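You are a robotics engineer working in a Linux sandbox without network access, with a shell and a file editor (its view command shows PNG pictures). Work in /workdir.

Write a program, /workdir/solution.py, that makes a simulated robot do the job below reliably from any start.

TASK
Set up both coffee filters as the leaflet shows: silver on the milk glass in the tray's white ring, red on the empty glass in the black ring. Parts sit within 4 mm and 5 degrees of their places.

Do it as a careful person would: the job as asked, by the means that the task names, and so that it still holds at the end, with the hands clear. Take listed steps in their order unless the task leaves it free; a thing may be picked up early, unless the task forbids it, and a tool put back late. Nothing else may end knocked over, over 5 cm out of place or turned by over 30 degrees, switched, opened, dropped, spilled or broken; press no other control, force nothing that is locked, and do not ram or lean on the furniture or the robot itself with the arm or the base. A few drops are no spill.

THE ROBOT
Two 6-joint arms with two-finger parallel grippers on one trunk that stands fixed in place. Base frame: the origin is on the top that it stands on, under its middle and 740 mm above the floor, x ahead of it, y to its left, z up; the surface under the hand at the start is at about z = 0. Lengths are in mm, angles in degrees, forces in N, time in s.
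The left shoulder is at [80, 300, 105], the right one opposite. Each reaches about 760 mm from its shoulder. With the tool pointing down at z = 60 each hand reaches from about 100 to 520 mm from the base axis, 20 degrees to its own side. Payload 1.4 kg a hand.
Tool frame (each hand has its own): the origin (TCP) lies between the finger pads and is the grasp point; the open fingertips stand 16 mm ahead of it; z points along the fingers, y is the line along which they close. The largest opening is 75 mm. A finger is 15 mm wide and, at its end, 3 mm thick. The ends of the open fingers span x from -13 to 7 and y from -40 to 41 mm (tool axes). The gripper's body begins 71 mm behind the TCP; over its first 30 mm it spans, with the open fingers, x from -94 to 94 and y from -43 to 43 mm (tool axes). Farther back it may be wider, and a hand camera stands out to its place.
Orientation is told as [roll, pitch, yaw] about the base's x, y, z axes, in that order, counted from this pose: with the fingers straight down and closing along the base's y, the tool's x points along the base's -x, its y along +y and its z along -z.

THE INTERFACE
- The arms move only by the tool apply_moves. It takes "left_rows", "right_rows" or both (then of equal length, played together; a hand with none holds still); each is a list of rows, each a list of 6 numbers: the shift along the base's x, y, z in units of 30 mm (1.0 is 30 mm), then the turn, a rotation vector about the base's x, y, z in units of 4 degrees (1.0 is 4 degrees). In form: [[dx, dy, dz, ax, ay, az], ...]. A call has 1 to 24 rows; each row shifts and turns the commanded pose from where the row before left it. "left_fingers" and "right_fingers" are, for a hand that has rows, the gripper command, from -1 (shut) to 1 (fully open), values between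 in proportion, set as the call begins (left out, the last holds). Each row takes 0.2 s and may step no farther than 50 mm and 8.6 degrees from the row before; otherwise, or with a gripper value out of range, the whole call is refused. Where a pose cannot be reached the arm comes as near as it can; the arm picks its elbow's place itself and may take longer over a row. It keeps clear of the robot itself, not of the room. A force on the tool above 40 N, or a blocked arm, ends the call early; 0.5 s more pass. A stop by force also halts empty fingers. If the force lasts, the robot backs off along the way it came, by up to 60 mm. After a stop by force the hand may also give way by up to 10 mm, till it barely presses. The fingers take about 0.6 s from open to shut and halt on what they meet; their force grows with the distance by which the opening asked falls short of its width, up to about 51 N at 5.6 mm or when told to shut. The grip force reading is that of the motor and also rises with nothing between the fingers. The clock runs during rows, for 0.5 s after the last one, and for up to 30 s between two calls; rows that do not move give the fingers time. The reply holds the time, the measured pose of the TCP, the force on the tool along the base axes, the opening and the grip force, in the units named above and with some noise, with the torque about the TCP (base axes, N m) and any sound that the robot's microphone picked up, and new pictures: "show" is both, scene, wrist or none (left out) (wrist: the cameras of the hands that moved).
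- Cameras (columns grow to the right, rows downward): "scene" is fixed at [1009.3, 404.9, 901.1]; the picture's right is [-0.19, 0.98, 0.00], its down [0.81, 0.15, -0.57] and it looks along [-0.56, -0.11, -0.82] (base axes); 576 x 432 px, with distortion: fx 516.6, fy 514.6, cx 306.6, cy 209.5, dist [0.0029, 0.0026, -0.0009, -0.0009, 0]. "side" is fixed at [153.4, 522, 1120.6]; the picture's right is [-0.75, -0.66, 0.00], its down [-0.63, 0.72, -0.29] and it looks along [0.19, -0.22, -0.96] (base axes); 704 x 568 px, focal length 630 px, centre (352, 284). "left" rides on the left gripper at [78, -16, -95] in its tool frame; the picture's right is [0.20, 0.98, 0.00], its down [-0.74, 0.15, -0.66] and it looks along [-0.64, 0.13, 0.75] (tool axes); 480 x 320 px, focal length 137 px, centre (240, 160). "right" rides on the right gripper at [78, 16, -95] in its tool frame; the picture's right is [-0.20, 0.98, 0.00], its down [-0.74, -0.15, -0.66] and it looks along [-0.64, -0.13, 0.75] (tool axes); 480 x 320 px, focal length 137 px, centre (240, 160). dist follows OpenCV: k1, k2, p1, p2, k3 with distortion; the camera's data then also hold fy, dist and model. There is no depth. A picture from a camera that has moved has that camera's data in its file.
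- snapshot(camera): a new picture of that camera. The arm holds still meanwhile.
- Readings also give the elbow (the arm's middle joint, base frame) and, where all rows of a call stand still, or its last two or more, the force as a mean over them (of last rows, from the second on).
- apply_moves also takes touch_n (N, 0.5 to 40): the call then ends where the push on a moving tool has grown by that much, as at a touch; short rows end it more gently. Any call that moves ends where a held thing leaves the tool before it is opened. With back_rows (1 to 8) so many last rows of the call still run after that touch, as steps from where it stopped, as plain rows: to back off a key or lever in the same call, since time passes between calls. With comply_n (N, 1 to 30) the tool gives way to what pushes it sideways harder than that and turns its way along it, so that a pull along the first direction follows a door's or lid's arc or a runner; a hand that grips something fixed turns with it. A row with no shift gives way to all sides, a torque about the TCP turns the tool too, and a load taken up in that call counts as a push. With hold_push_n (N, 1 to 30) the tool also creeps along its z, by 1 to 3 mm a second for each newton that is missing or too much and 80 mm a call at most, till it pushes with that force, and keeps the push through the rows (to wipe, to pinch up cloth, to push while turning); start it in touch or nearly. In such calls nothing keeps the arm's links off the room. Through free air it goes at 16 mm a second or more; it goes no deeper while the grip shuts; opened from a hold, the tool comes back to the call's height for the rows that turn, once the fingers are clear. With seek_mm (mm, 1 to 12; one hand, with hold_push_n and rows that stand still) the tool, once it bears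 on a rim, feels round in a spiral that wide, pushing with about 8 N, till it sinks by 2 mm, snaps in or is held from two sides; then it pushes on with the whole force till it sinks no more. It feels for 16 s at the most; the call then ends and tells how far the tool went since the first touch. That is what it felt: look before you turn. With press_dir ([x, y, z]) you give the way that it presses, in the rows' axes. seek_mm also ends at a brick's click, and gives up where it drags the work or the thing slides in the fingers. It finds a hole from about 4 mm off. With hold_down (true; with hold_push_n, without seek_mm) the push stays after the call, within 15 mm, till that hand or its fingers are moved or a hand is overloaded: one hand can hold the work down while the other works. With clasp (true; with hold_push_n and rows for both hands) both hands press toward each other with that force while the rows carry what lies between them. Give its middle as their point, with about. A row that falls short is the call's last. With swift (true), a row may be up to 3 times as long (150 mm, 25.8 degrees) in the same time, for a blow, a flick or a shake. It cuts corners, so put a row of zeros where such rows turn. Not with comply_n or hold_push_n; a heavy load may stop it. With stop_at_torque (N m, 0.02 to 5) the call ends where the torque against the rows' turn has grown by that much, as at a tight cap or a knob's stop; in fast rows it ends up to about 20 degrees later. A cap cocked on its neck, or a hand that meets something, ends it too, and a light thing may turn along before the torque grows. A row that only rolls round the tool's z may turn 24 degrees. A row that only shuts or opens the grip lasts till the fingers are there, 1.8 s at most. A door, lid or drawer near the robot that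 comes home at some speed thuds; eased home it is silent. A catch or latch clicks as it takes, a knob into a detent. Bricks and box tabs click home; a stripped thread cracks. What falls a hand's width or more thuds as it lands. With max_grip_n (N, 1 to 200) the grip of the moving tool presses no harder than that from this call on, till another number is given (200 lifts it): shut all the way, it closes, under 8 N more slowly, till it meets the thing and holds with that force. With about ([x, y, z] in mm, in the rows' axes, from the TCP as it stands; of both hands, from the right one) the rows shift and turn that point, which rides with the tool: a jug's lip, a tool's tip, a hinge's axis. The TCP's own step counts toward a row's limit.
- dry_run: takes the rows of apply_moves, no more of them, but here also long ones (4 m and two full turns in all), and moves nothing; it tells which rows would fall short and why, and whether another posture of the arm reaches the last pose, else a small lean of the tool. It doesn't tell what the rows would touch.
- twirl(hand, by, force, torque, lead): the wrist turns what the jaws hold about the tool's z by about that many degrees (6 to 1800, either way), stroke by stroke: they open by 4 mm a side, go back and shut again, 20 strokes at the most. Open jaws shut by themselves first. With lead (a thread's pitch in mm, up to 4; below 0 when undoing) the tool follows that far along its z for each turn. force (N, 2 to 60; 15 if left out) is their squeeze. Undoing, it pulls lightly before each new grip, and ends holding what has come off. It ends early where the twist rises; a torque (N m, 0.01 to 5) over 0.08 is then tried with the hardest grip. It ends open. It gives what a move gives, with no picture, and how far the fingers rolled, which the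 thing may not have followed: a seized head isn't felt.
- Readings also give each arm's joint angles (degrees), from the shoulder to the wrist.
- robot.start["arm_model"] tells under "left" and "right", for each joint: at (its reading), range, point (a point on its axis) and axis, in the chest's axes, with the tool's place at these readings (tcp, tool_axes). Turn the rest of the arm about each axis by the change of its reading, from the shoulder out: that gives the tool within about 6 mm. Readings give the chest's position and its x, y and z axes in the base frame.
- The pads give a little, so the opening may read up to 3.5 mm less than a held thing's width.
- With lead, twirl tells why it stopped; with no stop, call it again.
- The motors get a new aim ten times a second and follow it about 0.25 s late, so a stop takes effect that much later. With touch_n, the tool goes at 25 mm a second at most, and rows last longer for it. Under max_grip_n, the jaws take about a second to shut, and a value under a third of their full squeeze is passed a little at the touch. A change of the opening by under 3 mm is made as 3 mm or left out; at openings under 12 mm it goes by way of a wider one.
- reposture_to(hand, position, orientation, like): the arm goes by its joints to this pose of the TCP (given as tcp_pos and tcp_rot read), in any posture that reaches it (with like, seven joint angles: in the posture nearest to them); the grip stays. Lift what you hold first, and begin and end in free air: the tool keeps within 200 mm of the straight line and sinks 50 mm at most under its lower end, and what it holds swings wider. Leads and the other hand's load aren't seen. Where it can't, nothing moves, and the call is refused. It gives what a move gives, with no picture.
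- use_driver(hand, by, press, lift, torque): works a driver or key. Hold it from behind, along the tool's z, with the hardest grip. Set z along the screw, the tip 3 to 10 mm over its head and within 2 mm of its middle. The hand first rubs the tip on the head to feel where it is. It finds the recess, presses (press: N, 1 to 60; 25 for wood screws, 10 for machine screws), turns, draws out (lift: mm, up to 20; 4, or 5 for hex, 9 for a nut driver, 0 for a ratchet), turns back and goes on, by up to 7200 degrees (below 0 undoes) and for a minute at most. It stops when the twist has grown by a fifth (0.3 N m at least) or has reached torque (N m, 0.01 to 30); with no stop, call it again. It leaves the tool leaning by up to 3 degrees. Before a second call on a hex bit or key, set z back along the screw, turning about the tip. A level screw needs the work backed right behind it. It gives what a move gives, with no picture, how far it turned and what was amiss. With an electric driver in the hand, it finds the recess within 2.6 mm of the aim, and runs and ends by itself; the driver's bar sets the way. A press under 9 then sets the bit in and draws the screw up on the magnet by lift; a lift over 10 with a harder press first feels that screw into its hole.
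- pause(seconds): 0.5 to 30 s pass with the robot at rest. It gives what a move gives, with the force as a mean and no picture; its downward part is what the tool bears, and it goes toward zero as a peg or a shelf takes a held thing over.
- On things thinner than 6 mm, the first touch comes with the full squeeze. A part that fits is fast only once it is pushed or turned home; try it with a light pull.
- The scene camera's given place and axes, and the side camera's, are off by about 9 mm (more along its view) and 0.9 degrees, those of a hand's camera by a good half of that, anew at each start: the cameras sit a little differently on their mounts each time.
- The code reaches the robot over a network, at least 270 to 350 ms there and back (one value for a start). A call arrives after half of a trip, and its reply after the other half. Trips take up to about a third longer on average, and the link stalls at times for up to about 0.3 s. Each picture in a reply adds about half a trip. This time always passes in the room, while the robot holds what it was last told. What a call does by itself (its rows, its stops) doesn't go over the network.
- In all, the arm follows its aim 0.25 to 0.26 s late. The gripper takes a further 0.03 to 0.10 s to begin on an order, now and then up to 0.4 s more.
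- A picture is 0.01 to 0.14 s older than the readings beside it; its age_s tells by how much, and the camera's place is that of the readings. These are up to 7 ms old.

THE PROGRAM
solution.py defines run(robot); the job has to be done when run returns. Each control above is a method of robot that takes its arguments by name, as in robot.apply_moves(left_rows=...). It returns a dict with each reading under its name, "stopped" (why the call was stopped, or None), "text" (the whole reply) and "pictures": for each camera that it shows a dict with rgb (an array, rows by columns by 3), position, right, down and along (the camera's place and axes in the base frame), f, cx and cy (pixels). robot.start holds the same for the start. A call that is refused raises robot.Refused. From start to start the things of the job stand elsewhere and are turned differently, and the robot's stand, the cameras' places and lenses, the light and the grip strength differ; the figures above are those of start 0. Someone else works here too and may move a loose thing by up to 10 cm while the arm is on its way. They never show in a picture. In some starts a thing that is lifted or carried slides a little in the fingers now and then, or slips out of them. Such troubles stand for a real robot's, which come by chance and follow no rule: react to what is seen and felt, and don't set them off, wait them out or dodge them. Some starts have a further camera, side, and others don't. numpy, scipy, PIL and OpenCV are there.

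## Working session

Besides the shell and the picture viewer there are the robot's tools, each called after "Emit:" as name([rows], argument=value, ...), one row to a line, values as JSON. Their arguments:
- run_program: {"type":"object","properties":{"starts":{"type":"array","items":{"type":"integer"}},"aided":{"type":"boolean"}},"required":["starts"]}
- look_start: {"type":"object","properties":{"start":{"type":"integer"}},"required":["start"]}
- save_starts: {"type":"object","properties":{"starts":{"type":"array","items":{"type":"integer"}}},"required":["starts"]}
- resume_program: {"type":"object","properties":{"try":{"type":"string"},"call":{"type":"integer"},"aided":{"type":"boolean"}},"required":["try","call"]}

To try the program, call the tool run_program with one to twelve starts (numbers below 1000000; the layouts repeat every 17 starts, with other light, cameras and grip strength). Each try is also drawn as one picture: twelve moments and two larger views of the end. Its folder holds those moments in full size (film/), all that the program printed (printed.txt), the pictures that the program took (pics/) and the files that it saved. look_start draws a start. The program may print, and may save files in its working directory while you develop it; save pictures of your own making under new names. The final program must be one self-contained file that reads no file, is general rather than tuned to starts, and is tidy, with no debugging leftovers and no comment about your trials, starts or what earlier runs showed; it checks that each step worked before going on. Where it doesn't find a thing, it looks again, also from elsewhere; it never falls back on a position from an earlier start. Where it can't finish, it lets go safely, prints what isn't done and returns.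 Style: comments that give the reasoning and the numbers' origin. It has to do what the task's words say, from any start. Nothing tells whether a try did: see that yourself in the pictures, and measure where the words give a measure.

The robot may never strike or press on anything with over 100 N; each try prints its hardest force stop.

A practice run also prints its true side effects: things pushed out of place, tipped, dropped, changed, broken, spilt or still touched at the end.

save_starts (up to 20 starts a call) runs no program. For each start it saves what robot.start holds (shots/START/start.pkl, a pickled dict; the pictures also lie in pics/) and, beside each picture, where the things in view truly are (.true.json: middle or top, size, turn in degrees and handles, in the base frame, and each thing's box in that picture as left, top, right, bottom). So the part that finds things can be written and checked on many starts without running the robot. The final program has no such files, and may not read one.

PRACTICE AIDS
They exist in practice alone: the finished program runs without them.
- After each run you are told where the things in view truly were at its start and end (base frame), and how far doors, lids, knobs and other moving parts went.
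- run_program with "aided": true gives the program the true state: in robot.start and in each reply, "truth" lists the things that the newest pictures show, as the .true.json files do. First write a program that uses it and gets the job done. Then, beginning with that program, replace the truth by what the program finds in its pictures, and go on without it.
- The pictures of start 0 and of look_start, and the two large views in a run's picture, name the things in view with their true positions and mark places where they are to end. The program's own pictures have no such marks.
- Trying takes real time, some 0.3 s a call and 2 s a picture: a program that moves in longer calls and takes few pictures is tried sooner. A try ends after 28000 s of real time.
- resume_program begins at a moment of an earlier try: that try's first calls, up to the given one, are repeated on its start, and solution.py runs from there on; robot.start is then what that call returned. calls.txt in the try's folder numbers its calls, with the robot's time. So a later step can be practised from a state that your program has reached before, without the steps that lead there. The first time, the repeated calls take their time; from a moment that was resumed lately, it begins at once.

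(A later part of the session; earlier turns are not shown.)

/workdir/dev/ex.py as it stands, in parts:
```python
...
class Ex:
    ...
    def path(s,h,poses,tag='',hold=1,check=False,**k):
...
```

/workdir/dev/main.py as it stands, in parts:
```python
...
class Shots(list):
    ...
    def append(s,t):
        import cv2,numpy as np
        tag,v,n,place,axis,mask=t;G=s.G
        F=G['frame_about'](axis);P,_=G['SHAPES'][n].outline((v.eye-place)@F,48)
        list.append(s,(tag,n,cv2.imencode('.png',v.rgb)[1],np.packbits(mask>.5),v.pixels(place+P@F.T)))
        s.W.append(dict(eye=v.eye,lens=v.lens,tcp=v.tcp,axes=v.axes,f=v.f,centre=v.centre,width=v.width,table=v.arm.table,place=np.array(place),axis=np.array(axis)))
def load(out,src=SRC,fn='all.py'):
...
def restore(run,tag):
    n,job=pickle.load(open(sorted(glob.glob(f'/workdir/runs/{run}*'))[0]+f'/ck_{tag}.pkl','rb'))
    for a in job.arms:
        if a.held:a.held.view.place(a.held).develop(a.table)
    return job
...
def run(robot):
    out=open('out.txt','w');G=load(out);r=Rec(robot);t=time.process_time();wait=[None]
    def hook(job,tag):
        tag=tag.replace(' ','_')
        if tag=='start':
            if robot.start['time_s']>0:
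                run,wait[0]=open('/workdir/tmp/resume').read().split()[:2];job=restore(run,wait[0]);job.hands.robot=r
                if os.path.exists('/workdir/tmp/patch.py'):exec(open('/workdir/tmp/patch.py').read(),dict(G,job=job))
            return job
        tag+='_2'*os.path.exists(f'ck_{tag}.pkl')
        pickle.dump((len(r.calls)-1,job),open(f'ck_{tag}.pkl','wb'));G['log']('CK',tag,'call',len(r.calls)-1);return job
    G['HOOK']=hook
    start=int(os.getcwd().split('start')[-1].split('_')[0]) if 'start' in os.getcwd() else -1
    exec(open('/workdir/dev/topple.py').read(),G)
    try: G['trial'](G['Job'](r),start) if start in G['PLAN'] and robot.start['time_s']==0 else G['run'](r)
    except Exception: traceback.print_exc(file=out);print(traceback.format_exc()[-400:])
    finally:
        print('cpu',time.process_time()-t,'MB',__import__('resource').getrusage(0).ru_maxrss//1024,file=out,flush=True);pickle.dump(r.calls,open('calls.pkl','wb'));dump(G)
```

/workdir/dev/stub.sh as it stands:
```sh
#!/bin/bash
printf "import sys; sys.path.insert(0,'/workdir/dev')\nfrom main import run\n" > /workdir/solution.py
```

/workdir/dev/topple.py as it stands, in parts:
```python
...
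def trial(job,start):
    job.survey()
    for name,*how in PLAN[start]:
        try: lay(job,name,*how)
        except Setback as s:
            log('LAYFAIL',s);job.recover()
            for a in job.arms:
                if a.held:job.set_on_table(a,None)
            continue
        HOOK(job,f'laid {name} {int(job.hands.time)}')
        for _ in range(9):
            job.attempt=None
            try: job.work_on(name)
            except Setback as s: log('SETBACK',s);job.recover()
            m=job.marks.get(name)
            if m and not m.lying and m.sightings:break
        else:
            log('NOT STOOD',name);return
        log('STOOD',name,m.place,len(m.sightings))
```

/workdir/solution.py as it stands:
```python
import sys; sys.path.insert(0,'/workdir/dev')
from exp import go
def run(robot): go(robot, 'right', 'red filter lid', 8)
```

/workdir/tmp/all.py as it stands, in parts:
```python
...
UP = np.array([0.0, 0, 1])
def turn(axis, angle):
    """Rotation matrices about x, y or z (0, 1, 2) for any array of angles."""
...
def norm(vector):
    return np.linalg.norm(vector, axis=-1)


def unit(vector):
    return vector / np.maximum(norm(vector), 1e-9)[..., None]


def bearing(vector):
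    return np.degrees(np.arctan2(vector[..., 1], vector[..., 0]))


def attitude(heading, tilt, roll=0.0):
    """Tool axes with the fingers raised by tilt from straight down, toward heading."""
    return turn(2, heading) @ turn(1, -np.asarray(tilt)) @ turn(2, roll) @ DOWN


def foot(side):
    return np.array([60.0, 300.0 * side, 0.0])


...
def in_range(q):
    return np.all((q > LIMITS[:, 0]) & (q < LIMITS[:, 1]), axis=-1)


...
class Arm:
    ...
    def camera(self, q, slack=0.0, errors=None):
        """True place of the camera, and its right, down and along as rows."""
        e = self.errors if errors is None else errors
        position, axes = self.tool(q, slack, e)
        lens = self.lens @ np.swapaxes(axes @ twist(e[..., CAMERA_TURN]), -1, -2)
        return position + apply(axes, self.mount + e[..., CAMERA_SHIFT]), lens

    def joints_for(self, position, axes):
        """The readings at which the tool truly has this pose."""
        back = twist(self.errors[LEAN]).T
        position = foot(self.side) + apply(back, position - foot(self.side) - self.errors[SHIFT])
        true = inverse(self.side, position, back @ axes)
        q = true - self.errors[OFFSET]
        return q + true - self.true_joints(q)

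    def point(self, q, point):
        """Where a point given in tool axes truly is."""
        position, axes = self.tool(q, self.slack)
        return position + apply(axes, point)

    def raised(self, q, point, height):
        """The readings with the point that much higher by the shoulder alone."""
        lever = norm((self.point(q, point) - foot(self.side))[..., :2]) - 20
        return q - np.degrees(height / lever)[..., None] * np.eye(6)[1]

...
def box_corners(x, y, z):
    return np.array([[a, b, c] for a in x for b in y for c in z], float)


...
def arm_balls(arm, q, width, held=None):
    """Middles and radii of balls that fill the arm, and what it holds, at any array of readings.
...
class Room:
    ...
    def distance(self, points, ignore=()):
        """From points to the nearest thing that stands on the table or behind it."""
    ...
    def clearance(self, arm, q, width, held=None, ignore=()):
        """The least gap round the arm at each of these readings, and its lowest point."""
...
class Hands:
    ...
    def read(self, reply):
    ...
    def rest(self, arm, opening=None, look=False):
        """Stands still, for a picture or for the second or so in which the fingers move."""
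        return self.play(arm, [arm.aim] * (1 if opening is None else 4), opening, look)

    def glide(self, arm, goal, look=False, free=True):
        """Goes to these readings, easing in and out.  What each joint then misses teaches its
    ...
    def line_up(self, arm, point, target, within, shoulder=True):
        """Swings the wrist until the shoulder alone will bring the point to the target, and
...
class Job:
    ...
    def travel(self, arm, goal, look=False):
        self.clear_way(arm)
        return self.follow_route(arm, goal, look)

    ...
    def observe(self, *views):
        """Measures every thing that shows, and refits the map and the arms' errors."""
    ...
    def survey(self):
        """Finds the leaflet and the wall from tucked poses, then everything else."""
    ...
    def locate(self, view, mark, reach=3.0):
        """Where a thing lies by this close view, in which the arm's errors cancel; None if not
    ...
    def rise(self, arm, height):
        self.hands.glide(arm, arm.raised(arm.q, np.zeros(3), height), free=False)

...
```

```bash
cd /workdir
python3 - <<'E'
s=open('dev/topple.py').read()
s=s.replace("    job.survey()\n","    job.survey();HOOK(job,'surveyed')\n")
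open('dev/topple.py','w').write(s)
E
echo '{1024:[],1021:[],1022:[],1020:[]}' > tmp/topple_plan.txt; ls tmp/patch.py 2>/dev/null; dev/stub.sh; cat dev/ed.py dev/lib.py | head -60
```

```text
def sub(p,a,b,n=1):
    s=open(p).read();assert s.count(a)>=1,(p,a);assert n==0 or s.count(a)==n,(p,a,s.count(a));open(p,'w').write(s.replace(a,b))
def between(p,a,b,new):
    s=open(p).read();i=s.index(a);j=s.index(b,i);open(p,'w').write(s[:i]+new+s[j:])
A,B,C,D,E,F,G=(f'/workdir/src/{n}.py' for n in('a_kin','b_see','c_map','d_room','e_move','f_plan','g_job'))
import glob,sys,pickle,time
exec(compile(''.join(open(f).read() for f in sorted(glob.glob('/workdir/src/[a-z]_*.py'))),'/workdir/tmp/all.py','exec'))
open('/workdir/tmp/all.py','w').write(''.join(open(f).read() for f in sorted(glob.glob('/workdir/src/[a-z]_*.py'))))
np.set_printoptions(precision=2,suppress=True,linewidth=200)
def rpy(r): return turn(2,r[2])@turn(1,r[1])@turn(0,r[0])@DOWN
def truth_places(truth):
    O={}
    for t in truth:
        n=t['name'].replace(' filter','');c=np.array(t['centre'][:2]+[0.])
        if n=='coffee tray':
            u=turn(2,t['yaw'])[:,0];O['white ring']=c-u*62+UP*TRAY_FLOOR;O['black ring']=c+u*62+UP*TRAY_FLOOR
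        elif n!='leaflet':O[n]=c
    return O
def old_views(run):
    L=pickle.load(open(f'/workdir/runs/{run}/log.pkl','rb'));arms={h:Arm(h) for h in SIDE};V=[];T={}
    for tag,k,r in L:
        for t in r.get('truth',[]) or []:T.setdefault(t['name'],t)
        if tag!='view' or r.get('stopped'):continue
        for h,p in r.get('pictures',{}).items():
            a=arms[h];a.q=inverse(a.side,np.array(r[h+'_tcp_pos']),rpy(r[h+'_tcp_rot']));a.aim=inverse(a.side,*k['cmd'][h]);a.width=r[h+'_width']
            V.append(View(a,p))
    for a in arms.values():
        a.table=np.median([v.table_tint() for v in V if v.arm is a],axis=0)
    return arms,[v.develop(v.arm.table) for v in V],T
def draw(v,items,scale=2,mask=True):
    im=v.rgb[:,:,::-1].copy()
    if mask: im[v.open<.5]=im[v.open<.5]//2+np.uint8([60,0,0])
    im=cv2.resize(im,None,fx=scale,fy=scale,interpolation=cv2.INTER_CUBIC);lab=[]
    for n,place,axis,text in items:
        F=frame_about(axis);P,_=SHAPES[n].outline((v.eye-place)@F,48);u=(v.pixels(place+P@F.T)+.5)*scale-.5
        for a in u.clip(-999,9999):cv2.circle(im,(int(a[0]*16),int(a[1]*16)),8,(0,255,255),-1,cv2.LINE_AA,shift=4)
        lab.append((u.mean(0),text))
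    im=im[::-1,::-1].copy()
    for u,t in lab:cv2.putText(im,t,(int(im.shape[1]-u[0]),int(im.shape[0]-u[1]+25)),0,.4,(255,0,255),1,cv2.LINE_AA)
    return im
def sheet(ims,cols,fn='/workdir/tmp/m.png'):
    ims=list(ims)+[0*ims[0]]*(-len(ims)%cols);cv2.imwrite(fn,np.vstack([np.hstack(ims[i:i+cols]) for i in range(0,len(ims),cols)]))
def align(A,B):
    "2-D rigid map A->B"
    A=np.array(A)[:,:2];B=np.array(B)[:,:2];w=np.ones(len(A))
    for _ in range(10):
        a=np.average(A,0,w);b=np.average(B,0,w);H=((A-a)*w[:,None]).T@(B-b);t=np.arctan2(H[0,1]-H[1,0],H[0,0]+H[1,1]);R=turn(2,np.degrees(t))
        f=lambda X:(np.asarray(X,float)-np.r_[a,0])@R.T+np.r_[b,0]
        w=1/(1+(norm(f(np.c_[A,0*w])[:,:2]-B)/3)**2)
    return f
def calibrated(s):
    arms,V,T=old_views(f'006_start{s}');e,M,kept=pickle.load(open(f'/workdir/tmp/cal{s}.pkl','rb'));O=truth_places(T.values())
    for h in arms:arms[h].errors=e[h]
    for v,k in zip(V,kept):v.place();v.kept=k
    return arms,V,T,M,align([O[n] for n in M],list(M.values()))
def lines(im,v,polys,scale,col=(0,255,255)):
    for P in polys:
        P=np.array(P,float);P=np.vstack([np.linspace(a,b,12) for a,b in zip(P,np.roll(P,-1,0))]);P=P[(P-v.eye)@v.lens[2]>10]
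        u=np.array(im.shape[1::-1])-(v.pixels(P)+.5)*scale
        for a in u.clip(-999,9999):cv2.circle(im,(int(a[0]*16),int(a[1]*16)),12,col,-1,cv2.LINE_AA,shift=4)
```

Emit:
run_program(starts=[1024,1021,1022,1020], aided=true)

```text
start 1024: the program ran to its end; ended at 180 s after 44 calls; force stops 0; side effects: none; picture: runs/032_start1024/film.png
truly, at the start (base frame, mm): coffee tray middle [318.0, -281.0, 10.0], turned -160.0 degrees; milk glass middle [730.0, -606.0, 41.0], turned 129.0 degrees; silver filter saucer middle [174.0, 131.0, 9.0], turned 156.0 degrees; silver filter chamber middle [370.0, -54.0, 26.0], turned 135.0 degrees; silver filter tamper middle [443.0, -431.0, 19.0], turned 131.0 degrees; silver filter lid middle [46.0, -114.0, 16.0], turned 98.0 degrees; empty glass middle [233.0, -110.0, 41.0], turned -60.0 degrees; red filter saucer middle [478.0, -576.0, 9.0], turned -37.0 degrees; red filter chamber middle [586.0, -452.0, 26.0], turned 10.0 degrees; red filter tamper middle [302.0, 59.0, 19.0], turned 100.0 degrees; red filter lid middle [773.0, -368.0, 16.0], turned 16.0 degrees; leaflet middle [564.0, 37.0, 133.0], turned -51.0 degrees
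truly, at the end (base frame, mm): coffee tray middle [318.0, -281.0, 10.0], turned -160.0 degrees; milk glass middle [730.0, -606.0, 41.0], turned 129.0 degrees; silver filter saucer middle [174.0, 131.0, 9.0], turned 156.0 degrees; silver filter chamber middle [370.0, -54.0, 26.0], turned 135.0 degrees; silver filter tamper middle [443.0, -431.0, 19.0], turned 131.0 degrees; silver filter lid middle [46.0, -114.0, 16.0], turned 98.0 degrees; empty glass middle [233.0, -110.0, 41.0], turned -60.0 degrees; red filter saucer middle [478.0, -576.0, 9.0], turned -37.0 degrees; red filter chamber middle [586.0, -452.0, 26.0], turned 10.0 degrees; red filter tamper middle [302.0, 59.0, 19.0], turned 100.0 degrees; red filter lid middle [773.0, -368.0, 16.0], turned 16.0 degrees; leaflet middle [564.0, 37.0, 133.0], turned -51.0 degrees

start 1021: the program ran to its end; ended at 180 s after 44 calls; force stops 0; side effects: none; picture: runs/032_start1021/film.png
truly, at the start (base frame, mm): coffee tray middle [371.0, 283.0, 10.0], turned -142.0 degrees; milk glass middle [366.0, 76.0, 41.0], turned 72.0 degrees; silver filter saucer middle [480.0, 549.0, 9.0], turned -109.0 degrees; silver filter chamber middle [557.0, 413.0, 26.0], turned -88.0 degrees; silver filter tamper middle [140.0, 98.0, 19.0], turned -35.0 degrees; silver filter lid middle [655.0, 495.0, 16.0], turned 26.0 degrees; empty glass middle [623.0, 265.0, 41.0], turned 42.0 degrees; red filter saucer middle [496.0, 139.0, 9.0], turned -136.0 degrees; red filter chamber middle [292.0, -83.0, 26.0], turned 42.0 degrees; red filter tamper middle [806.0, 336.0, 19.0], turned -79.0 degrees; red filter lid middle [131.0, -47.0, 16.0], turned -16.0 degrees; leaflet middle [552.0, -86.0, 133.0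], turned -127.0 degrees
truly, at the end (base frame, mm): coffee tray middle [371.0, 283.0, 10.0], turned -142.0 degrees; milk glass middle [366.0, 76.0, 41.0], turned 72.0 degrees; silver filter saucer middle [480.0, 549.0, 9.0], turned -109.0 degrees; silver filter chamber middle [557.0, 413.0, 26.0], turned -88.0 degrees; silver filter tamper middle [140.0, 98.0, 19.0], turned -35.0 degrees; silver filter lid middle [655.0, 495.0, 16.0], turned 26.0 degrees; empty glass middle [623.0, 265.0, 41.0], turned 42.0 degrees; red filter saucer middle [496.0, 139.0, 9.0], turned -136.0 degrees; red filter chamber middle [292.0, -83.0, 26.0], turned 42.0 degrees; red filter tamper middle [806.0, 336.0, 19.0], turned -79.0 degrees; red filter lid middle [131.0, -47.0, 16.0], turned -16.0 degrees; leaflet middle [552.0, -86.0, 133.0], turned -127.0 degrees

start 1022: the program ran to its end; ended at 202 s after 49 calls; force stops 0; side effects: none; picture: runs/032_start1022/film.png
truly, at the start (base frame, mm): coffee tray middle [357.0, -155.0, 10.0], turned -34.0 degrees; milk glass middle [555.0, -287.0, 41.0], turned -87.0 degrees; silver filter saucer middle [334.0, 124.0, 9.0], turned -110.0 degrees; silver filter chamber middle [418.0, 39.0, 26.0], turned 21.0 degrees; silver filter tamper middle [805.0, -272.0, 19.0], turned 167.0 degrees; silver filter lid middle [135.0, -152.0, 16.0], turned 78.0 degrees; empty glass middle [65.0, 78.0, 41.0], turned -46.0 degrees; red filter saucer middle [403.0, -420.0, 9.0], turned -171.0 degrees; red filter chamber middle [641.0, -420.0, 26.0], turned 131.0 degrees; red filter tamper middle [220.0, 50.0, 19.0], turned 77.0 degrees; red filter lid middle [503.0, -517.0, 16.0], turned -40.0 degrees; leaflet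 middle [682.0, 18.0, 133.0], turned -47.0 degrees
truly, at the end (base frame, mm): coffee tray middle [357.0, -155.0, 10.0], turned -34.0 degrees; milk glass middle [555.0, -287.0, 41.0], turned -87.0 degrees; silver filter saucer middle [334.0, 124.0, 9.0], turned -110.0 degrees; silver filter chamber middle [418.0, 39.0, 26.0], turned 21.0 degrees; silver filter tamper middle [805.0, -272.0, 19.0], turned 167.0 degrees; silver filter lid middle [135.0, -152.0, 16.0], turned 78.0 degrees; empty glass middle [65.0, 78.0, 41.0], turned -46.0 degrees; red filter saucer middle [403.0, -420.0, 9.0], turned -171.0 degrees; red filter chamber middle [641.0, -420.0, 26.0], turned 131.0 degrees; red filter tamper middle [220.0, 50.0, 19.0], turned 77.0 degrees; red filter lid middle [503.0, -517.0, 16.0], turned -40.0 degrees

start 1020: the program ran to its end; ended at 178 s after 43 calls; force stops 0; side effects: none; picture: runs/032_start1020/film.png
truly, at the start (base frame, mm): coffee tray middle [333.0, 409.0, 10.0], turned -166.0 degrees; milk glass middle [381.0, 131.0, 41.0], turned -18.0 degrees; silver filter saucer middle [597.0, 241.0, 9.0], turned 48.0 degrees; silver filter chamber middle [450.0, 263.0, 26.0], turned 176.0 degrees; silver filter tamper middle [235.0, -14.0, 19.0], turned -128.0 degrees; silver filter lid middle [636.0, 494.0, 16.0], turned 109.0 degrees; empty glass middle [637.0, 346.0, 41.0], turned 51.0 degrees; red filter saucer middle [152.0, 100.0, 9.0], turned -60.0 degrees; red filter chamber middle [291.0, 75.0, 26.0], turned 126.0 degrees; red filter tamper middle [722.0, 392.0, 19.0], turned 172.0 degrees; red filter lid middle [401.0, 27.0, 16.0], turned -125.0 degrees; leaflet middle [603.0, 7.0, 133.0], turned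 -132.0 degrees
truly, at the end (base frame, mm): coffee tray middle [333.0, 409.0, 10.0], turned -166.0 degrees; milk glass middle [381.0, 131.0, 41.0], turned -18.0 degrees; silver filter saucer middle [597.0, 241.0, 9.0], turned 48.0 degrees; silver filter chamber middle [450.0, 263.0, 26.0], turned 176.0 degrees; silver filter tamper middle [235.0, -14.0, 19.0], turned -128.0 degrees; silver filter lid middle [636.0, 494.0, 16.0], turned 109.0 degrees; empty glass middle [637.0, 346.0, 41.0], turned 51.0 degrees; red filter saucer middle [152.0, 100.0, 9.0], turned -60.0 degrees; red filter chamber middle [291.0, 75.0, 26.0], turned 126.0 degrees; red filter tamper middle [722.0, 392.0, 19.0], turned 172.0 degrees; red filter lid middle [401.0, 27.0, 16.0], turned -125.0 degrees
```

```bash
cd /workdir && cat > tmp/drag.py <<'E'
def drag_options(job,name,rc,zc,pull=90,W=0):
    mark=job.marks[name];out=[]
    for arm in job.arms:
        if norm(mark.place-foot(arm.side))>800:continue
        for tilt in np.arange(40,70,2.5):
            for roll in range(0,91,10):
                for swing in range(-30,31,10):
                    head=bearing(mark.place-foot(arm.side))+swing
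                    axes=attitude(head,tilt,roll*arm.side);d=turn(2,head)[:,0]
                    tips=box_corners([7],[-3-W/2,3+W/2],[16]);tip=tips[np.argmin(tips@axes[2])]
                    p=mark.place-rc*d+zc*UP;tcp=p-axes@tip;away=55*unit(UP-axes[:,2])
                    q=arm.joints_for(tcp+np.array([0*d,away/2,away,-d*pull/2,-d*pull,away-d*pull]),axes)
                    if not in_range(q).all():continue
                    m,r=arm_balls(arm,q,W);low=(m[...,2]-r)[:,20:].min()
                    gap=job.room.clearance(arm,q,W,None,[name])[0].min()
                    pg=job.room.distance(mark.place-np.outer([.5,1],d*pull)+5*UP,[name]).min()-mark.shape.radius
                    out.append(SimpleNamespace(arm=arm,tilt=tilt,roll=roll,swing=swing,q=q,low=low,gap=gap,pg=pg,axes=axes,tip=tip,d=d,p=p))
    return out
E
python3 - <<'E'
import sys;sys.path.insert(0,'/workdir/dev')
import main
G=main.load(sys.stdout,fn='/workdir/tmp/all.py');globals().update(G);exec(open('/workdir/tmp/drag.py').read())
for s,n,rc,zc in((1024,'red lid',17,10.8),(1021,'red tamper',14,2),(1022,'silver tamper',14,2),(1020,'red tamper',14,2)):
    job=main.restore(f'032_start{s}','surveyed');O=[o for o in drag_options(job,n,rc,zc) if o.gap>3 and o.low>8 and o.pg>5]
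    print(s,n,len(O),[round(norm(job.marks[n].place-foot(a.side))) for a in job.arms])
    for o in sorted(O,key=lambda o:o.roll/20+abs(o.swing)/10+max(48-o.q[0,2],0)/2+100/o.low)[:6]:print('  ',o.tilt,o.roll,o.swing,'elbow %.0f low %.0f gap %.0f pg %.0f'%(o.q[0,2],o.low,o.gap,o.pg))
E
grep -c . runs/032_start10{24,21,22,20}/calls.txt
```

```text
1024 red lid 112 [977, 720]
   57.5 50 0 elbow 51 low 29 gap 11 pg 82
   55.0 60 0 elbow 48 low 33 gap 6 pg 82
   57.5 60 0 elbow 53 low 30 gap 5 pg 82
   55.0 50 -10 elbow 48 low 34 gap 29 pg 95
   60.0 50 0 elbow 56 low 24 gap 9 pg 82
   60.0 60 0 elbow 58 low 26 gap 4 pg 82
1021 red tamper 0 [740, 979]
1022 silver tamper 0 [939, 747]
1020 red tamper 7 [682, 973]
   57.5 50 -20 elbow 50 low 20 gap 8 pg 13
   55.0 50 -20 elbow 44 low 25 gap 7 pg 13
   60.0 50 -20 elbow 55 low 15 gap 7 pg 13
   55.0 40 -20 elbow 43 low 15 gap 3 pg 13
   52.5 50 -20 elbow 35 low 30 gap 5 pg 13
   62.5 50 -20 elbow 59 low 10 gap 4 pg 13
runs/032_start1024/calls.txt:44
runs/032_start1021/calls.txt:44
runs/032_start1022/calls.txt:49
runs/032_start1020/calls.txt:43
```

```bash
cd /workdir && python3 - <<'E'
import sys;sys.path.insert(0,'/workdir/dev')
import main
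G=main.load(sys.stdout,fn='/workdir/tmp/all.py');globals().update(G);exec(open('/workdir/tmp/drag.py').read())
for s,n,rc,zc in((1021,'red tamper',14,2),(1022,'silver tamper',14,2)):
    job=main.restore(f'032_start{s}','surveyed');O=drag_options(job,n,rc,zc,pull=70)
    print(s,n,len(O))
    for o in sorted([o for o in O if o.low>2],key=lambda o:-o.gap)[:8]:
        m,r=arm_balls(o.arm,o.q,0);g=job.room.distance(m,[n])-r;i=np.unravel_index(g.argmin(),g.shape);lo=(m[...,2]-r)
        print('  ',o.tilt,o.roll,o.swing,'elbow %.0f low %.0f gap %.0f pg %.0f'%(o.q[0,2],o.low,o.gap,o.pg),'worst',i,m[i],round(g[i]),'lowest',lo.argmin()%42,round(lo.min(),1))
E
```

```text
1021 red tamper 99
   55.0 90 10 elbow 34 low 15 gap -11 pg 76 worst (4, 33) [628.92 288.18  78.73] -11 lowest 0 1.9
   57.5 90 10 elbow 41 low 11 gap -15 pg 76 worst (4, 33) [625.74 287.43  74.56] -15 lowest 0 1.8
   57.5 80 10 elbow 36 low 14 gap -17 pg 76 worst (4, 33) [624.8  285.81  72.54] -17 lowest 0 2.2
   57.5 90 0 elbow 33 low 11 gap -18 pg 80 worst (4, 31) [634.2  258.13  80.08] -18 lowest 1 1.8
   60.0 90 10 elbow 47 low 7 gap -19 pg 76 worst (4, 33) [622.75 286.73  70.25] -19 lowest 0 1.7
   57.5 80 20 elbow 36 low 14 gap -20 pg 75 worst (5, 28) [609.46 282.9   81.09] -20 lowest 0 2.2
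   62.5 90 10 elbow 51 low 3 gap -21 pg 76 worst (4, 33) [619.94 286.07  65.81] -21 lowest 0 1.7
   55.0 90 20 elbow 34 low 15 gap -21 pg 75 worst (4, 28) [634.87 289.54  33.92] -21 lowest 0 1.9
1022 silver tamper 127
   62.5 50 -20 elbow 36 low 10 gap -0 pg 21 worst (0, 31) [ 703.73 -163.12   26.04] 0 lowest 10 3.1
   60.0 60 -20 elbow 35 low 17 gap -3 pg 21 worst (4, 34) [ 576.56 -240.5   117.5 ] -3 lowest 10 2.9
   57.5 70 -20 elbow 33 low 17 gap -5 pg 21 worst (4, 34) [ 576.2  -244.82  117.05] -5 lowest 10 2.7
   65.0 50 -20 elbow 43 low 5 gap -5 pg 21 worst (4, 34) [ 571.97 -233.24  110.85] -5 lowest 10 3.1
   65.0 70 10 elbow 32 low 6 gap -5 pg 53 worst (4, 20) [ 667.21 -391.48   46.57] -5 lowest 10 2.5
   67.5 60 10 elbow 37 low 6 gap -6 pg 53 worst (5, 32) [ 575.26 -274.29   84.24] -6 lowest 10 2.7
   55.0 80 -20 elbow 31 low 18 gap -7 pg 21 worst (4, 34) [ 575.64 -247.59  116.25] -7 lowest 10 2.4
   62.5 50 0 elbow 33 low 10 gap -8 pg 44 worst (4, 34) [ 578.88 -315.43  117.31] -8 lowest 10 3.1
```

```bash
cd /workdir && cat >> tmp/drag.py <<'E'
def truth(job,name):
    r=job.hands.robot.calls[-1][2];return [(t['centre'],t['yaw']) for t in r.get('truth',[]) if t['name'].replace(' filter','')==name],r[job._arm.name+'_contact_force']
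def drag(job,name,rc,zc,press,pull=90,roll=None):
    O=[o for o in drag_options(job,name,rc,zc,pull) if o.gap>3 and o.low>8 and o.pg>5 and roll in(None,o.roll)]
    o=min(O,key=lambda o:o.roll/20+abs(o.swing)/10+max(48-o.q[0,2],0)/2+100/o.low+40/o.gap);arm=job._arm=o.arm;H=job.hands;mark=job.marks[name]
    print('opt',o.tilt,o.roll,o.swing,o.q[0].round(),round(o.gap),round(o.low))
    job.travel(arm,o.q[2]);view=job.observe(H.rest(arm,0,True));place=job.locate(view,mark,8);print('hover',place,truth(job,name))
    p=place-rc*o.d+zc*UP;q=arm.joints_for(p-o.axes@o.tip,o.axes);H.glide(arm,arm.raised(q,o.tip,9))
    place=job.locate(job.observe(H.rest(arm,look=True)),mark);p=place-rc*o.d+zc*UP;print('over',arm.point(arm.q,o.tip)-p)
    goal=H.line_up(arm,o.tip,p,2.0)
    H.glide(arm,arm.raised(goal,o.tip,-press),True,False);print('down',arm.point(arm.q,o.tip)-p,truth(job,name))
    q=arm.joints_for(p-o.axes@o.tip-o.d*pull,o.axes)
    H.glide(arm,arm.raised(q,o.tip,-press),True,False);print('pulled',arm.point(arm.q,o.tip)-p,-o.d*pull,truth(job,name))
    job.rise(arm,30);H.glide(arm,o.q[5],True);print('up',truth(job,name))
E
cat > tmp/patch.py <<'E'
exec(open('/workdir/tmp/drag.py').read())
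drag(job,'red lid',17,10.8,15)
raise Exception('end')
E
echo "032_start1024 surveyed" > tmp/resume
```

```text
(no output)
```

Emit:
resume_program(try="032_start1024", call=44, aided=true)

```text
start 1024: the program ran to its end; ended at 212 s after 11 calls; force stops 0; side effects: none; picture: runs/033_start1024/film.png
truly, at the start (base frame, mm): coffee tray middle [318.0, -281.0, 10.0], turned -160.0 degrees; milk glass middle [730.0, -606.0, 41.0], turned 129.0 degrees; silver filter saucer middle [174.0, 131.0, 9.0], turned 156.0 degrees; silver filter chamber middle [370.0, -54.0, 26.0], turned 135.0 degrees; silver filter tamper middle [443.0, -431.0, 19.0], turned 131.0 degrees; silver filter lid middle [46.0, -114.0, 16.0], turned 98.0 degrees; empty glass middle [233.0, -110.0, 41.0], turned -60.0 degrees; red filter saucer middle [478.0, -576.0, 9.0], turned -37.0 degrees; red filter chamber middle [586.0, -452.0, 26.0], turned 10.0 degrees; red filter tamper middle [302.0, 59.0, 19.0], turned 100.0 degrees; red filter lid middle [773.0, -368.0, 16.0], turned 16.0 degrees; leaflet middle [564.0, 37.0, 133.0], turned -51.0 degrees
truly, at the end (base frame, mm): coffee tray middle [318.0, -281.0, 10.0], turned -160.0 degrees; milk glass middle [730.0, -606.0, 41.0], turned 129.0 degrees; silver filter saucer middle [174.0, 131.0, 9.0], turned 156.0 degrees; silver filter chamber middle [370.0, -54.0, 26.0], turned 135.0 degrees; silver filter tamper middle [443.0, -431.0, 19.0], turned 131.0 degrees; silver filter lid middle [46.0, -114.0, 16.0], turned 98.0 degrees; empty glass middle [233.0, -110.0, 41.0], turned -60.0 degrees; red filter saucer middle [478.0, -576.0, 9.0], turned -37.0 degrees; red filter chamber middle [586.0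, -452.0, 26.0], turned 10.0 degrees; red filter tamper middle [302.0, 59.0, 19.0], turned 100.0 degrees; red filter lid middle [774.0, -368.0, 16.0], turned 16.0 degrees; leaflet middle [564.0, 37.0, 133.0], turned -51.0 degrees
opt 55.0 50 -10 [ -5.  64.  48.  13. 100.  53.] 29 34
hover [ 775.5  -363.35   -0.02] ([([773.0, -368.0, 16.0], 16.0)], [-0.2, -0.1, -0.9])
over [-0.75 -0.21  6.97]
down [ 2.27  0.2  -0.1 ] ([([775.0, -369.0, 16.0], 16.0)], [-1.5, -0.5, 2.4])
pulled [-86.4   22.69 -11.83] [-86.91  23.38  -0.  ] ([([774.0, -368.0, 16.0], 16.0)], [-0.7, -0.3, -0.7])
up ([([774.0, -368.0, 16.0], 16.0)], [-1.0, 0.4, -1.0])
   ~~~~~~~~^^^
  File "all.py", line 1845, in run
    job = HOOK(job, 'start')  # DEV
  File "/workdir/dev/main.py", line 46, in hook
    if os.path.exists('/workdir/tmp/patch.py'):exec(open('/workdir/tmp/patch.py').read(),dict(G,job=job))
                                               ~~~~^^^^^^^^^^^^^^^^^^^^^^^^^^^^^^^^^^^^^^^^^^^^^^^^^^^^^^
  File "<string>", line 3, in <module>
Exception: end
```

```bash
cd /workdir && cat > tmp/patch.py <<'E'
exec(open('/workdir/tmp/drag.py').read())
drag(job,'red tamper',14,2,15,pull=70)
raise Exception('end')
E
echo "032_start1020 surveyed" > tmp/resume; sed -i "s/print(traceback.format_exc()\[-400:\])/print(traceback.format_exc()[-400:] if 'Exception: end' not in traceback.format_exc() else 'end')/" dev/main.py; ls runs/033_start1024/pics
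```

```text
065_right.json
065_right.png
070_right.json
070_right.png
073_right.json
073_right.png
075_right.json
075_right.png
076_right.json
076_right.png
079_right.json
079_right.png
```

Emit:
resume_program(try="032_start1020", call=43, aided=true)

```text
start 1020: the program ran to its end; ended at 214 s after 12 calls; force stops 0; side effects: none; picture: runs/034_start1020/film.png
truly, at the start (base frame, mm): coffee tray middle [333.0, 409.0, 10.0], turned -166.0 degrees; milk glass middle [381.0, 131.0, 41.0], turned -18.0 degrees; silver filter saucer middle [597.0, 241.0, 9.0], turned 48.0 degrees; silver filter chamber middle [450.0, 263.0, 26.0], turned 176.0 degrees; silver filter tamper middle [235.0, -14.0, 19.0], turned -128.0 degrees; silver filter lid middle [636.0, 494.0, 16.0], turned 109.0 degrees; empty glass middle [637.0, 346.0, 41.0], turned 51.0 degrees; red filter saucer middle [152.0, 100.0, 9.0], turned -60.0 degrees; red filter chamber middle [291.0, 75.0, 26.0], turned 126.0 degrees; red filter tamper middle [722.0, 392.0, 19.0], turned 172.0 degrees; red filter lid middle [401.0, 27.0, 16.0], turned -125.0 degrees; leaflet middle [603.0, 7.0, 133.0], turned -132.0 degrees
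truly, at the end (base frame, mm): coffee tray middle [333.0, 409.0, 10.0], turned -166.0 degrees; milk glass middle [381.0, 131.0, 41.0], turned -18.0 degrees; silver filter saucer middle [597.0, 241.0, 9.0], turned 48.0 degrees; silver filter tamper middle [235.0, -14.0, 19.0], turned -128.0 degrees; silver filter lid middle [636.0, 494.0, 16.0], turned 109.0 degrees; empty glass middle [637.0, 346.0, 41.0], turned 51.0 degrees; red filter saucer middle [152.0, 100.0, 9.0], turned -60.0 degrees; red filter chamber middle [291.0, 75.0, 26.0], turned 126.0 degrees; red filter tamper middle [721.0, 392.0, 19.0], turned 172.0 degrees; red filter lid middle [401.0, 27.0, 16.0], turned -125.0 degrees; leaflet middle [603.0, 7.0, 133.0], turned -132.0 degrees
opt 57.5 50 -20 [-17.  64.  50.  15.  65.  35.] 8 20
hover [734.22 403.17  -0.01] ([([722.0, 392.0, 19.0], 172.0)], [0.3, 0.1, -0.1])
over [0.84 1.33 9.22]
down [ 0.06  0.54 -0.77] ([([722.0, 392.0, 19.0], 172.0)], [-1.7, -0.9, 2.3])
pulled [-63.38  12.97  -2.82] [-68.62  13.83  -0.  ] ([([721.0, 392.0, 19.0], 172.0)], [1.5, 1.7, 0.0])
up ([([721.0, 392.0, 19.0], 172.0)], [1.7, 1.6, 0.0])
end
```

```bash
cd /workdir && cat > tmp/patch.py <<'E'
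arm=job.arms[1];H=job.hands
spots=job.planner.bare['red lid']
for tilt,roll in((62,0),(70,0),(70,30)):
    best=None
    for s in spots:
        out=s-foot(arm.side)
        if not 480<norm(out)<640:continue
        axes=attitude(bearing(out),tilt,roll*arm.side);cam=np.array([81,-17*arm.side,-98.])
        tcp=s+(30-(axes@cam)[2])*UP;q=arm.joints_for(tcp+np.outer([0,50],UP),axes)
        if in_range(q).all():
            m,r=arm_balls(arm,q,8);g=(np.delete(job.room.distance(m)-r,-6,-1)).min()
            if best is None or g>best[0]:best=g,q
    g,q=best;job.travel(arm,q[1]);H.glide(arm,q[0]);q=q[0];tip=np.array([7,0,16.]);o=[]
    for k in range(0,9):
        H.glide(arm,arm.raised(q,cam,-4*k),free=False)
        o.append('%.1f/%.1f/%.1f(%.0f)'%(30-4*k,arm.point(arm.q,cam)[2],arm.camera(arm.q,arm.slack)[0][2],arm.point(arm.q,tip)[2]))
    print(tilt,roll,round(g),*o);job.rise(arm,50)
raise Exception('end')
E
echo "032_start1024 surveyed" > tmp/resume
```

```text
(no output)
```

Emit:
resume_program(try="032_start1024", call=44, aided=true)

```text
start 1024: the program ran to its end; ended at 262 s after 36 calls; force stops 0; side effects: none; picture: runs/035_start1024/film.png
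truly, at the start (base frame, mm): coffee tray middle [318.0, -281.0, 10.0], turned -160.0 degrees; milk glass middle [730.0, -606.0, 41.0], turned 129.0 degrees; silver filter saucer middle [174.0, 131.0, 9.0], turned 156.0 degrees; silver filter chamber middle [370.0, -54.0, 26.0], turned 135.0 degrees; silver filter tamper middle [443.0, -431.0, 19.0], turned 131.0 degrees; silver filter lid middle [46.0, -114.0, 16.0], turned 98.0 degrees; empty glass middle [233.0, -110.0, 41.0], turned -60.0 degrees; red filter saucer middle [478.0, -576.0, 9.0], turned -37.0 degrees; red filter chamber middle [586.0, -452.0, 26.0], turned 10.0 degrees; red filter tamper middle [302.0, 59.0, 19.0], turned 100.0 degrees; red filter lid middle [773.0, -368.0, 16.0], turned 16.0 degrees; leaflet middle [564.0, 37.0, 133.0], turned -51.0 degrees
truly, at the end (base frame, mm): coffee tray middle [318.0, -281.0, 10.0], turned -160.0 degrees; milk glass middle [730.0, -606.0, 41.0], turned 129.0 degrees; silver filter saucer middle [174.0, 131.0, 9.0], turned 156.0 degrees; silver filter chamber middle [370.0, -54.0, 26.0], turned 135.0 degrees; silver filter tamper middle [443.0, -431.0, 19.0], turned 131.0 degrees; silver filter lid middle [46.0, -114.0, 16.0], turned 98.0 degrees; empty glass middle [233.0, -110.0, 41.0], turned -60.0 degrees; red filter saucer middle [478.0, -576.0, 9.0], turned -37.0 degrees; red filter chamber middle [586.0, -452.0, 26.0], turned 10.0 degrees; red filter tamper middle [302.0, 59.0, 19.0], turned 100.0 degrees; red filter lid middle [773.0, -368.0, 16.0], turned 16.0 degrees; leaflet middle [564.0, 37.0, 133.0], turned -51.0 degrees
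62 0 93 30.0/30.6/31.4(43) 26.0/26.3/27.0(36) 22.0/24.0/24.7(34) 18.0/20.4/21.1(29) 14.0/16.7/17.3(23) 10.0/14.6/15.2(20) 6.0/14.1/14.6(19) 2.0/13.7/14.2(18) -2.0/13.4/13.9(18)
70 0 101 30.0/31.1/32.6(62) 26.0/28.7/30.1(59) 22.0/23.9/25.2(52) 18.0/19.9/21.2(47) 14.0/17.7/18.9(43) 10.0/17.4/18.7(43) 6.0/16.9/18.2(42) 2.0/16.5/17.7(42) -2.0/16.3/17.5(41)
70 30 82 30.0/30.5/30.8(44) 26.0/26.9/27.3(40) 22.0/24.1/24.4(35) 18.0/20.0/20.3(31) 14.0/16.7/16.8(25) 10.0/16.3/16.5(25) 6.0/15.9/16.0(24) 2.0/15.4/15.6(23) -2.0/15.1/15.2(22)
end
```

```bash
cd /workdir && ls src dev tmp | head -150 && wc -l src/*.py
```

```text
dev:
__pycache__
ba.py
ba2.py
base0.py
bias.py
build.py
check.py
coll0.py
cover.py
drift.py
drift2.py
e1.py
e2.py
e3.py
e4.py
e5.py
e6.py
e7.py
ed.py
ex.py
exp.py
geo.py
kin.py
kin0.py
lib.py
lying.py
main.py
mont.py
o.sh
pics.py
plan_all.py
probe.py
rect.py
replay.py
s1.py
show.py
slide.py
stub.sh
sum.sh
topple.py

src:
__pycache__
a_kin.py
b_see.py
c_map.py
d_room.py
e_move.py
f_plan.py
g_job.py

tmp:
a.py
all.py
b.py
c.py
cal0.pkl
cal1.pkl
cal2.pkl
cal3.pkl
cal4.pkl
cal5.pkl
cal6.pkl
cal7.pkl
cal8.pkl
drag.py
e.py
final.py
h.py
lag.py
lag2.py
lag3.py
lag4.py
leaf.png
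m.png
m0.png
m1.png
m2.png
mont.py
o1
o2
o_003_start14_left.png
o_003_start14_right.png
o_003_start6_left.png
o_003_start6_right.png
obs.pkl
old018.py
out.txt
ov.py
park.py
patch.py
resume
rings.py
safe_017.py
safe_019.py
safe_021.py
safe_025.py
slide.pkl
src_012
src_013
src_017
src_019
src_021
src_025
t.py
topple_plan.txt
x0.pkl
z.py
   228 src/a_kin.py
   370 src/b_see.py
   171 src/c_map.py
   187 src/d_room.py
   110 src/e_move.py
   225 src/f_plan.py
   564 src/g_job.py
  1855 total
```

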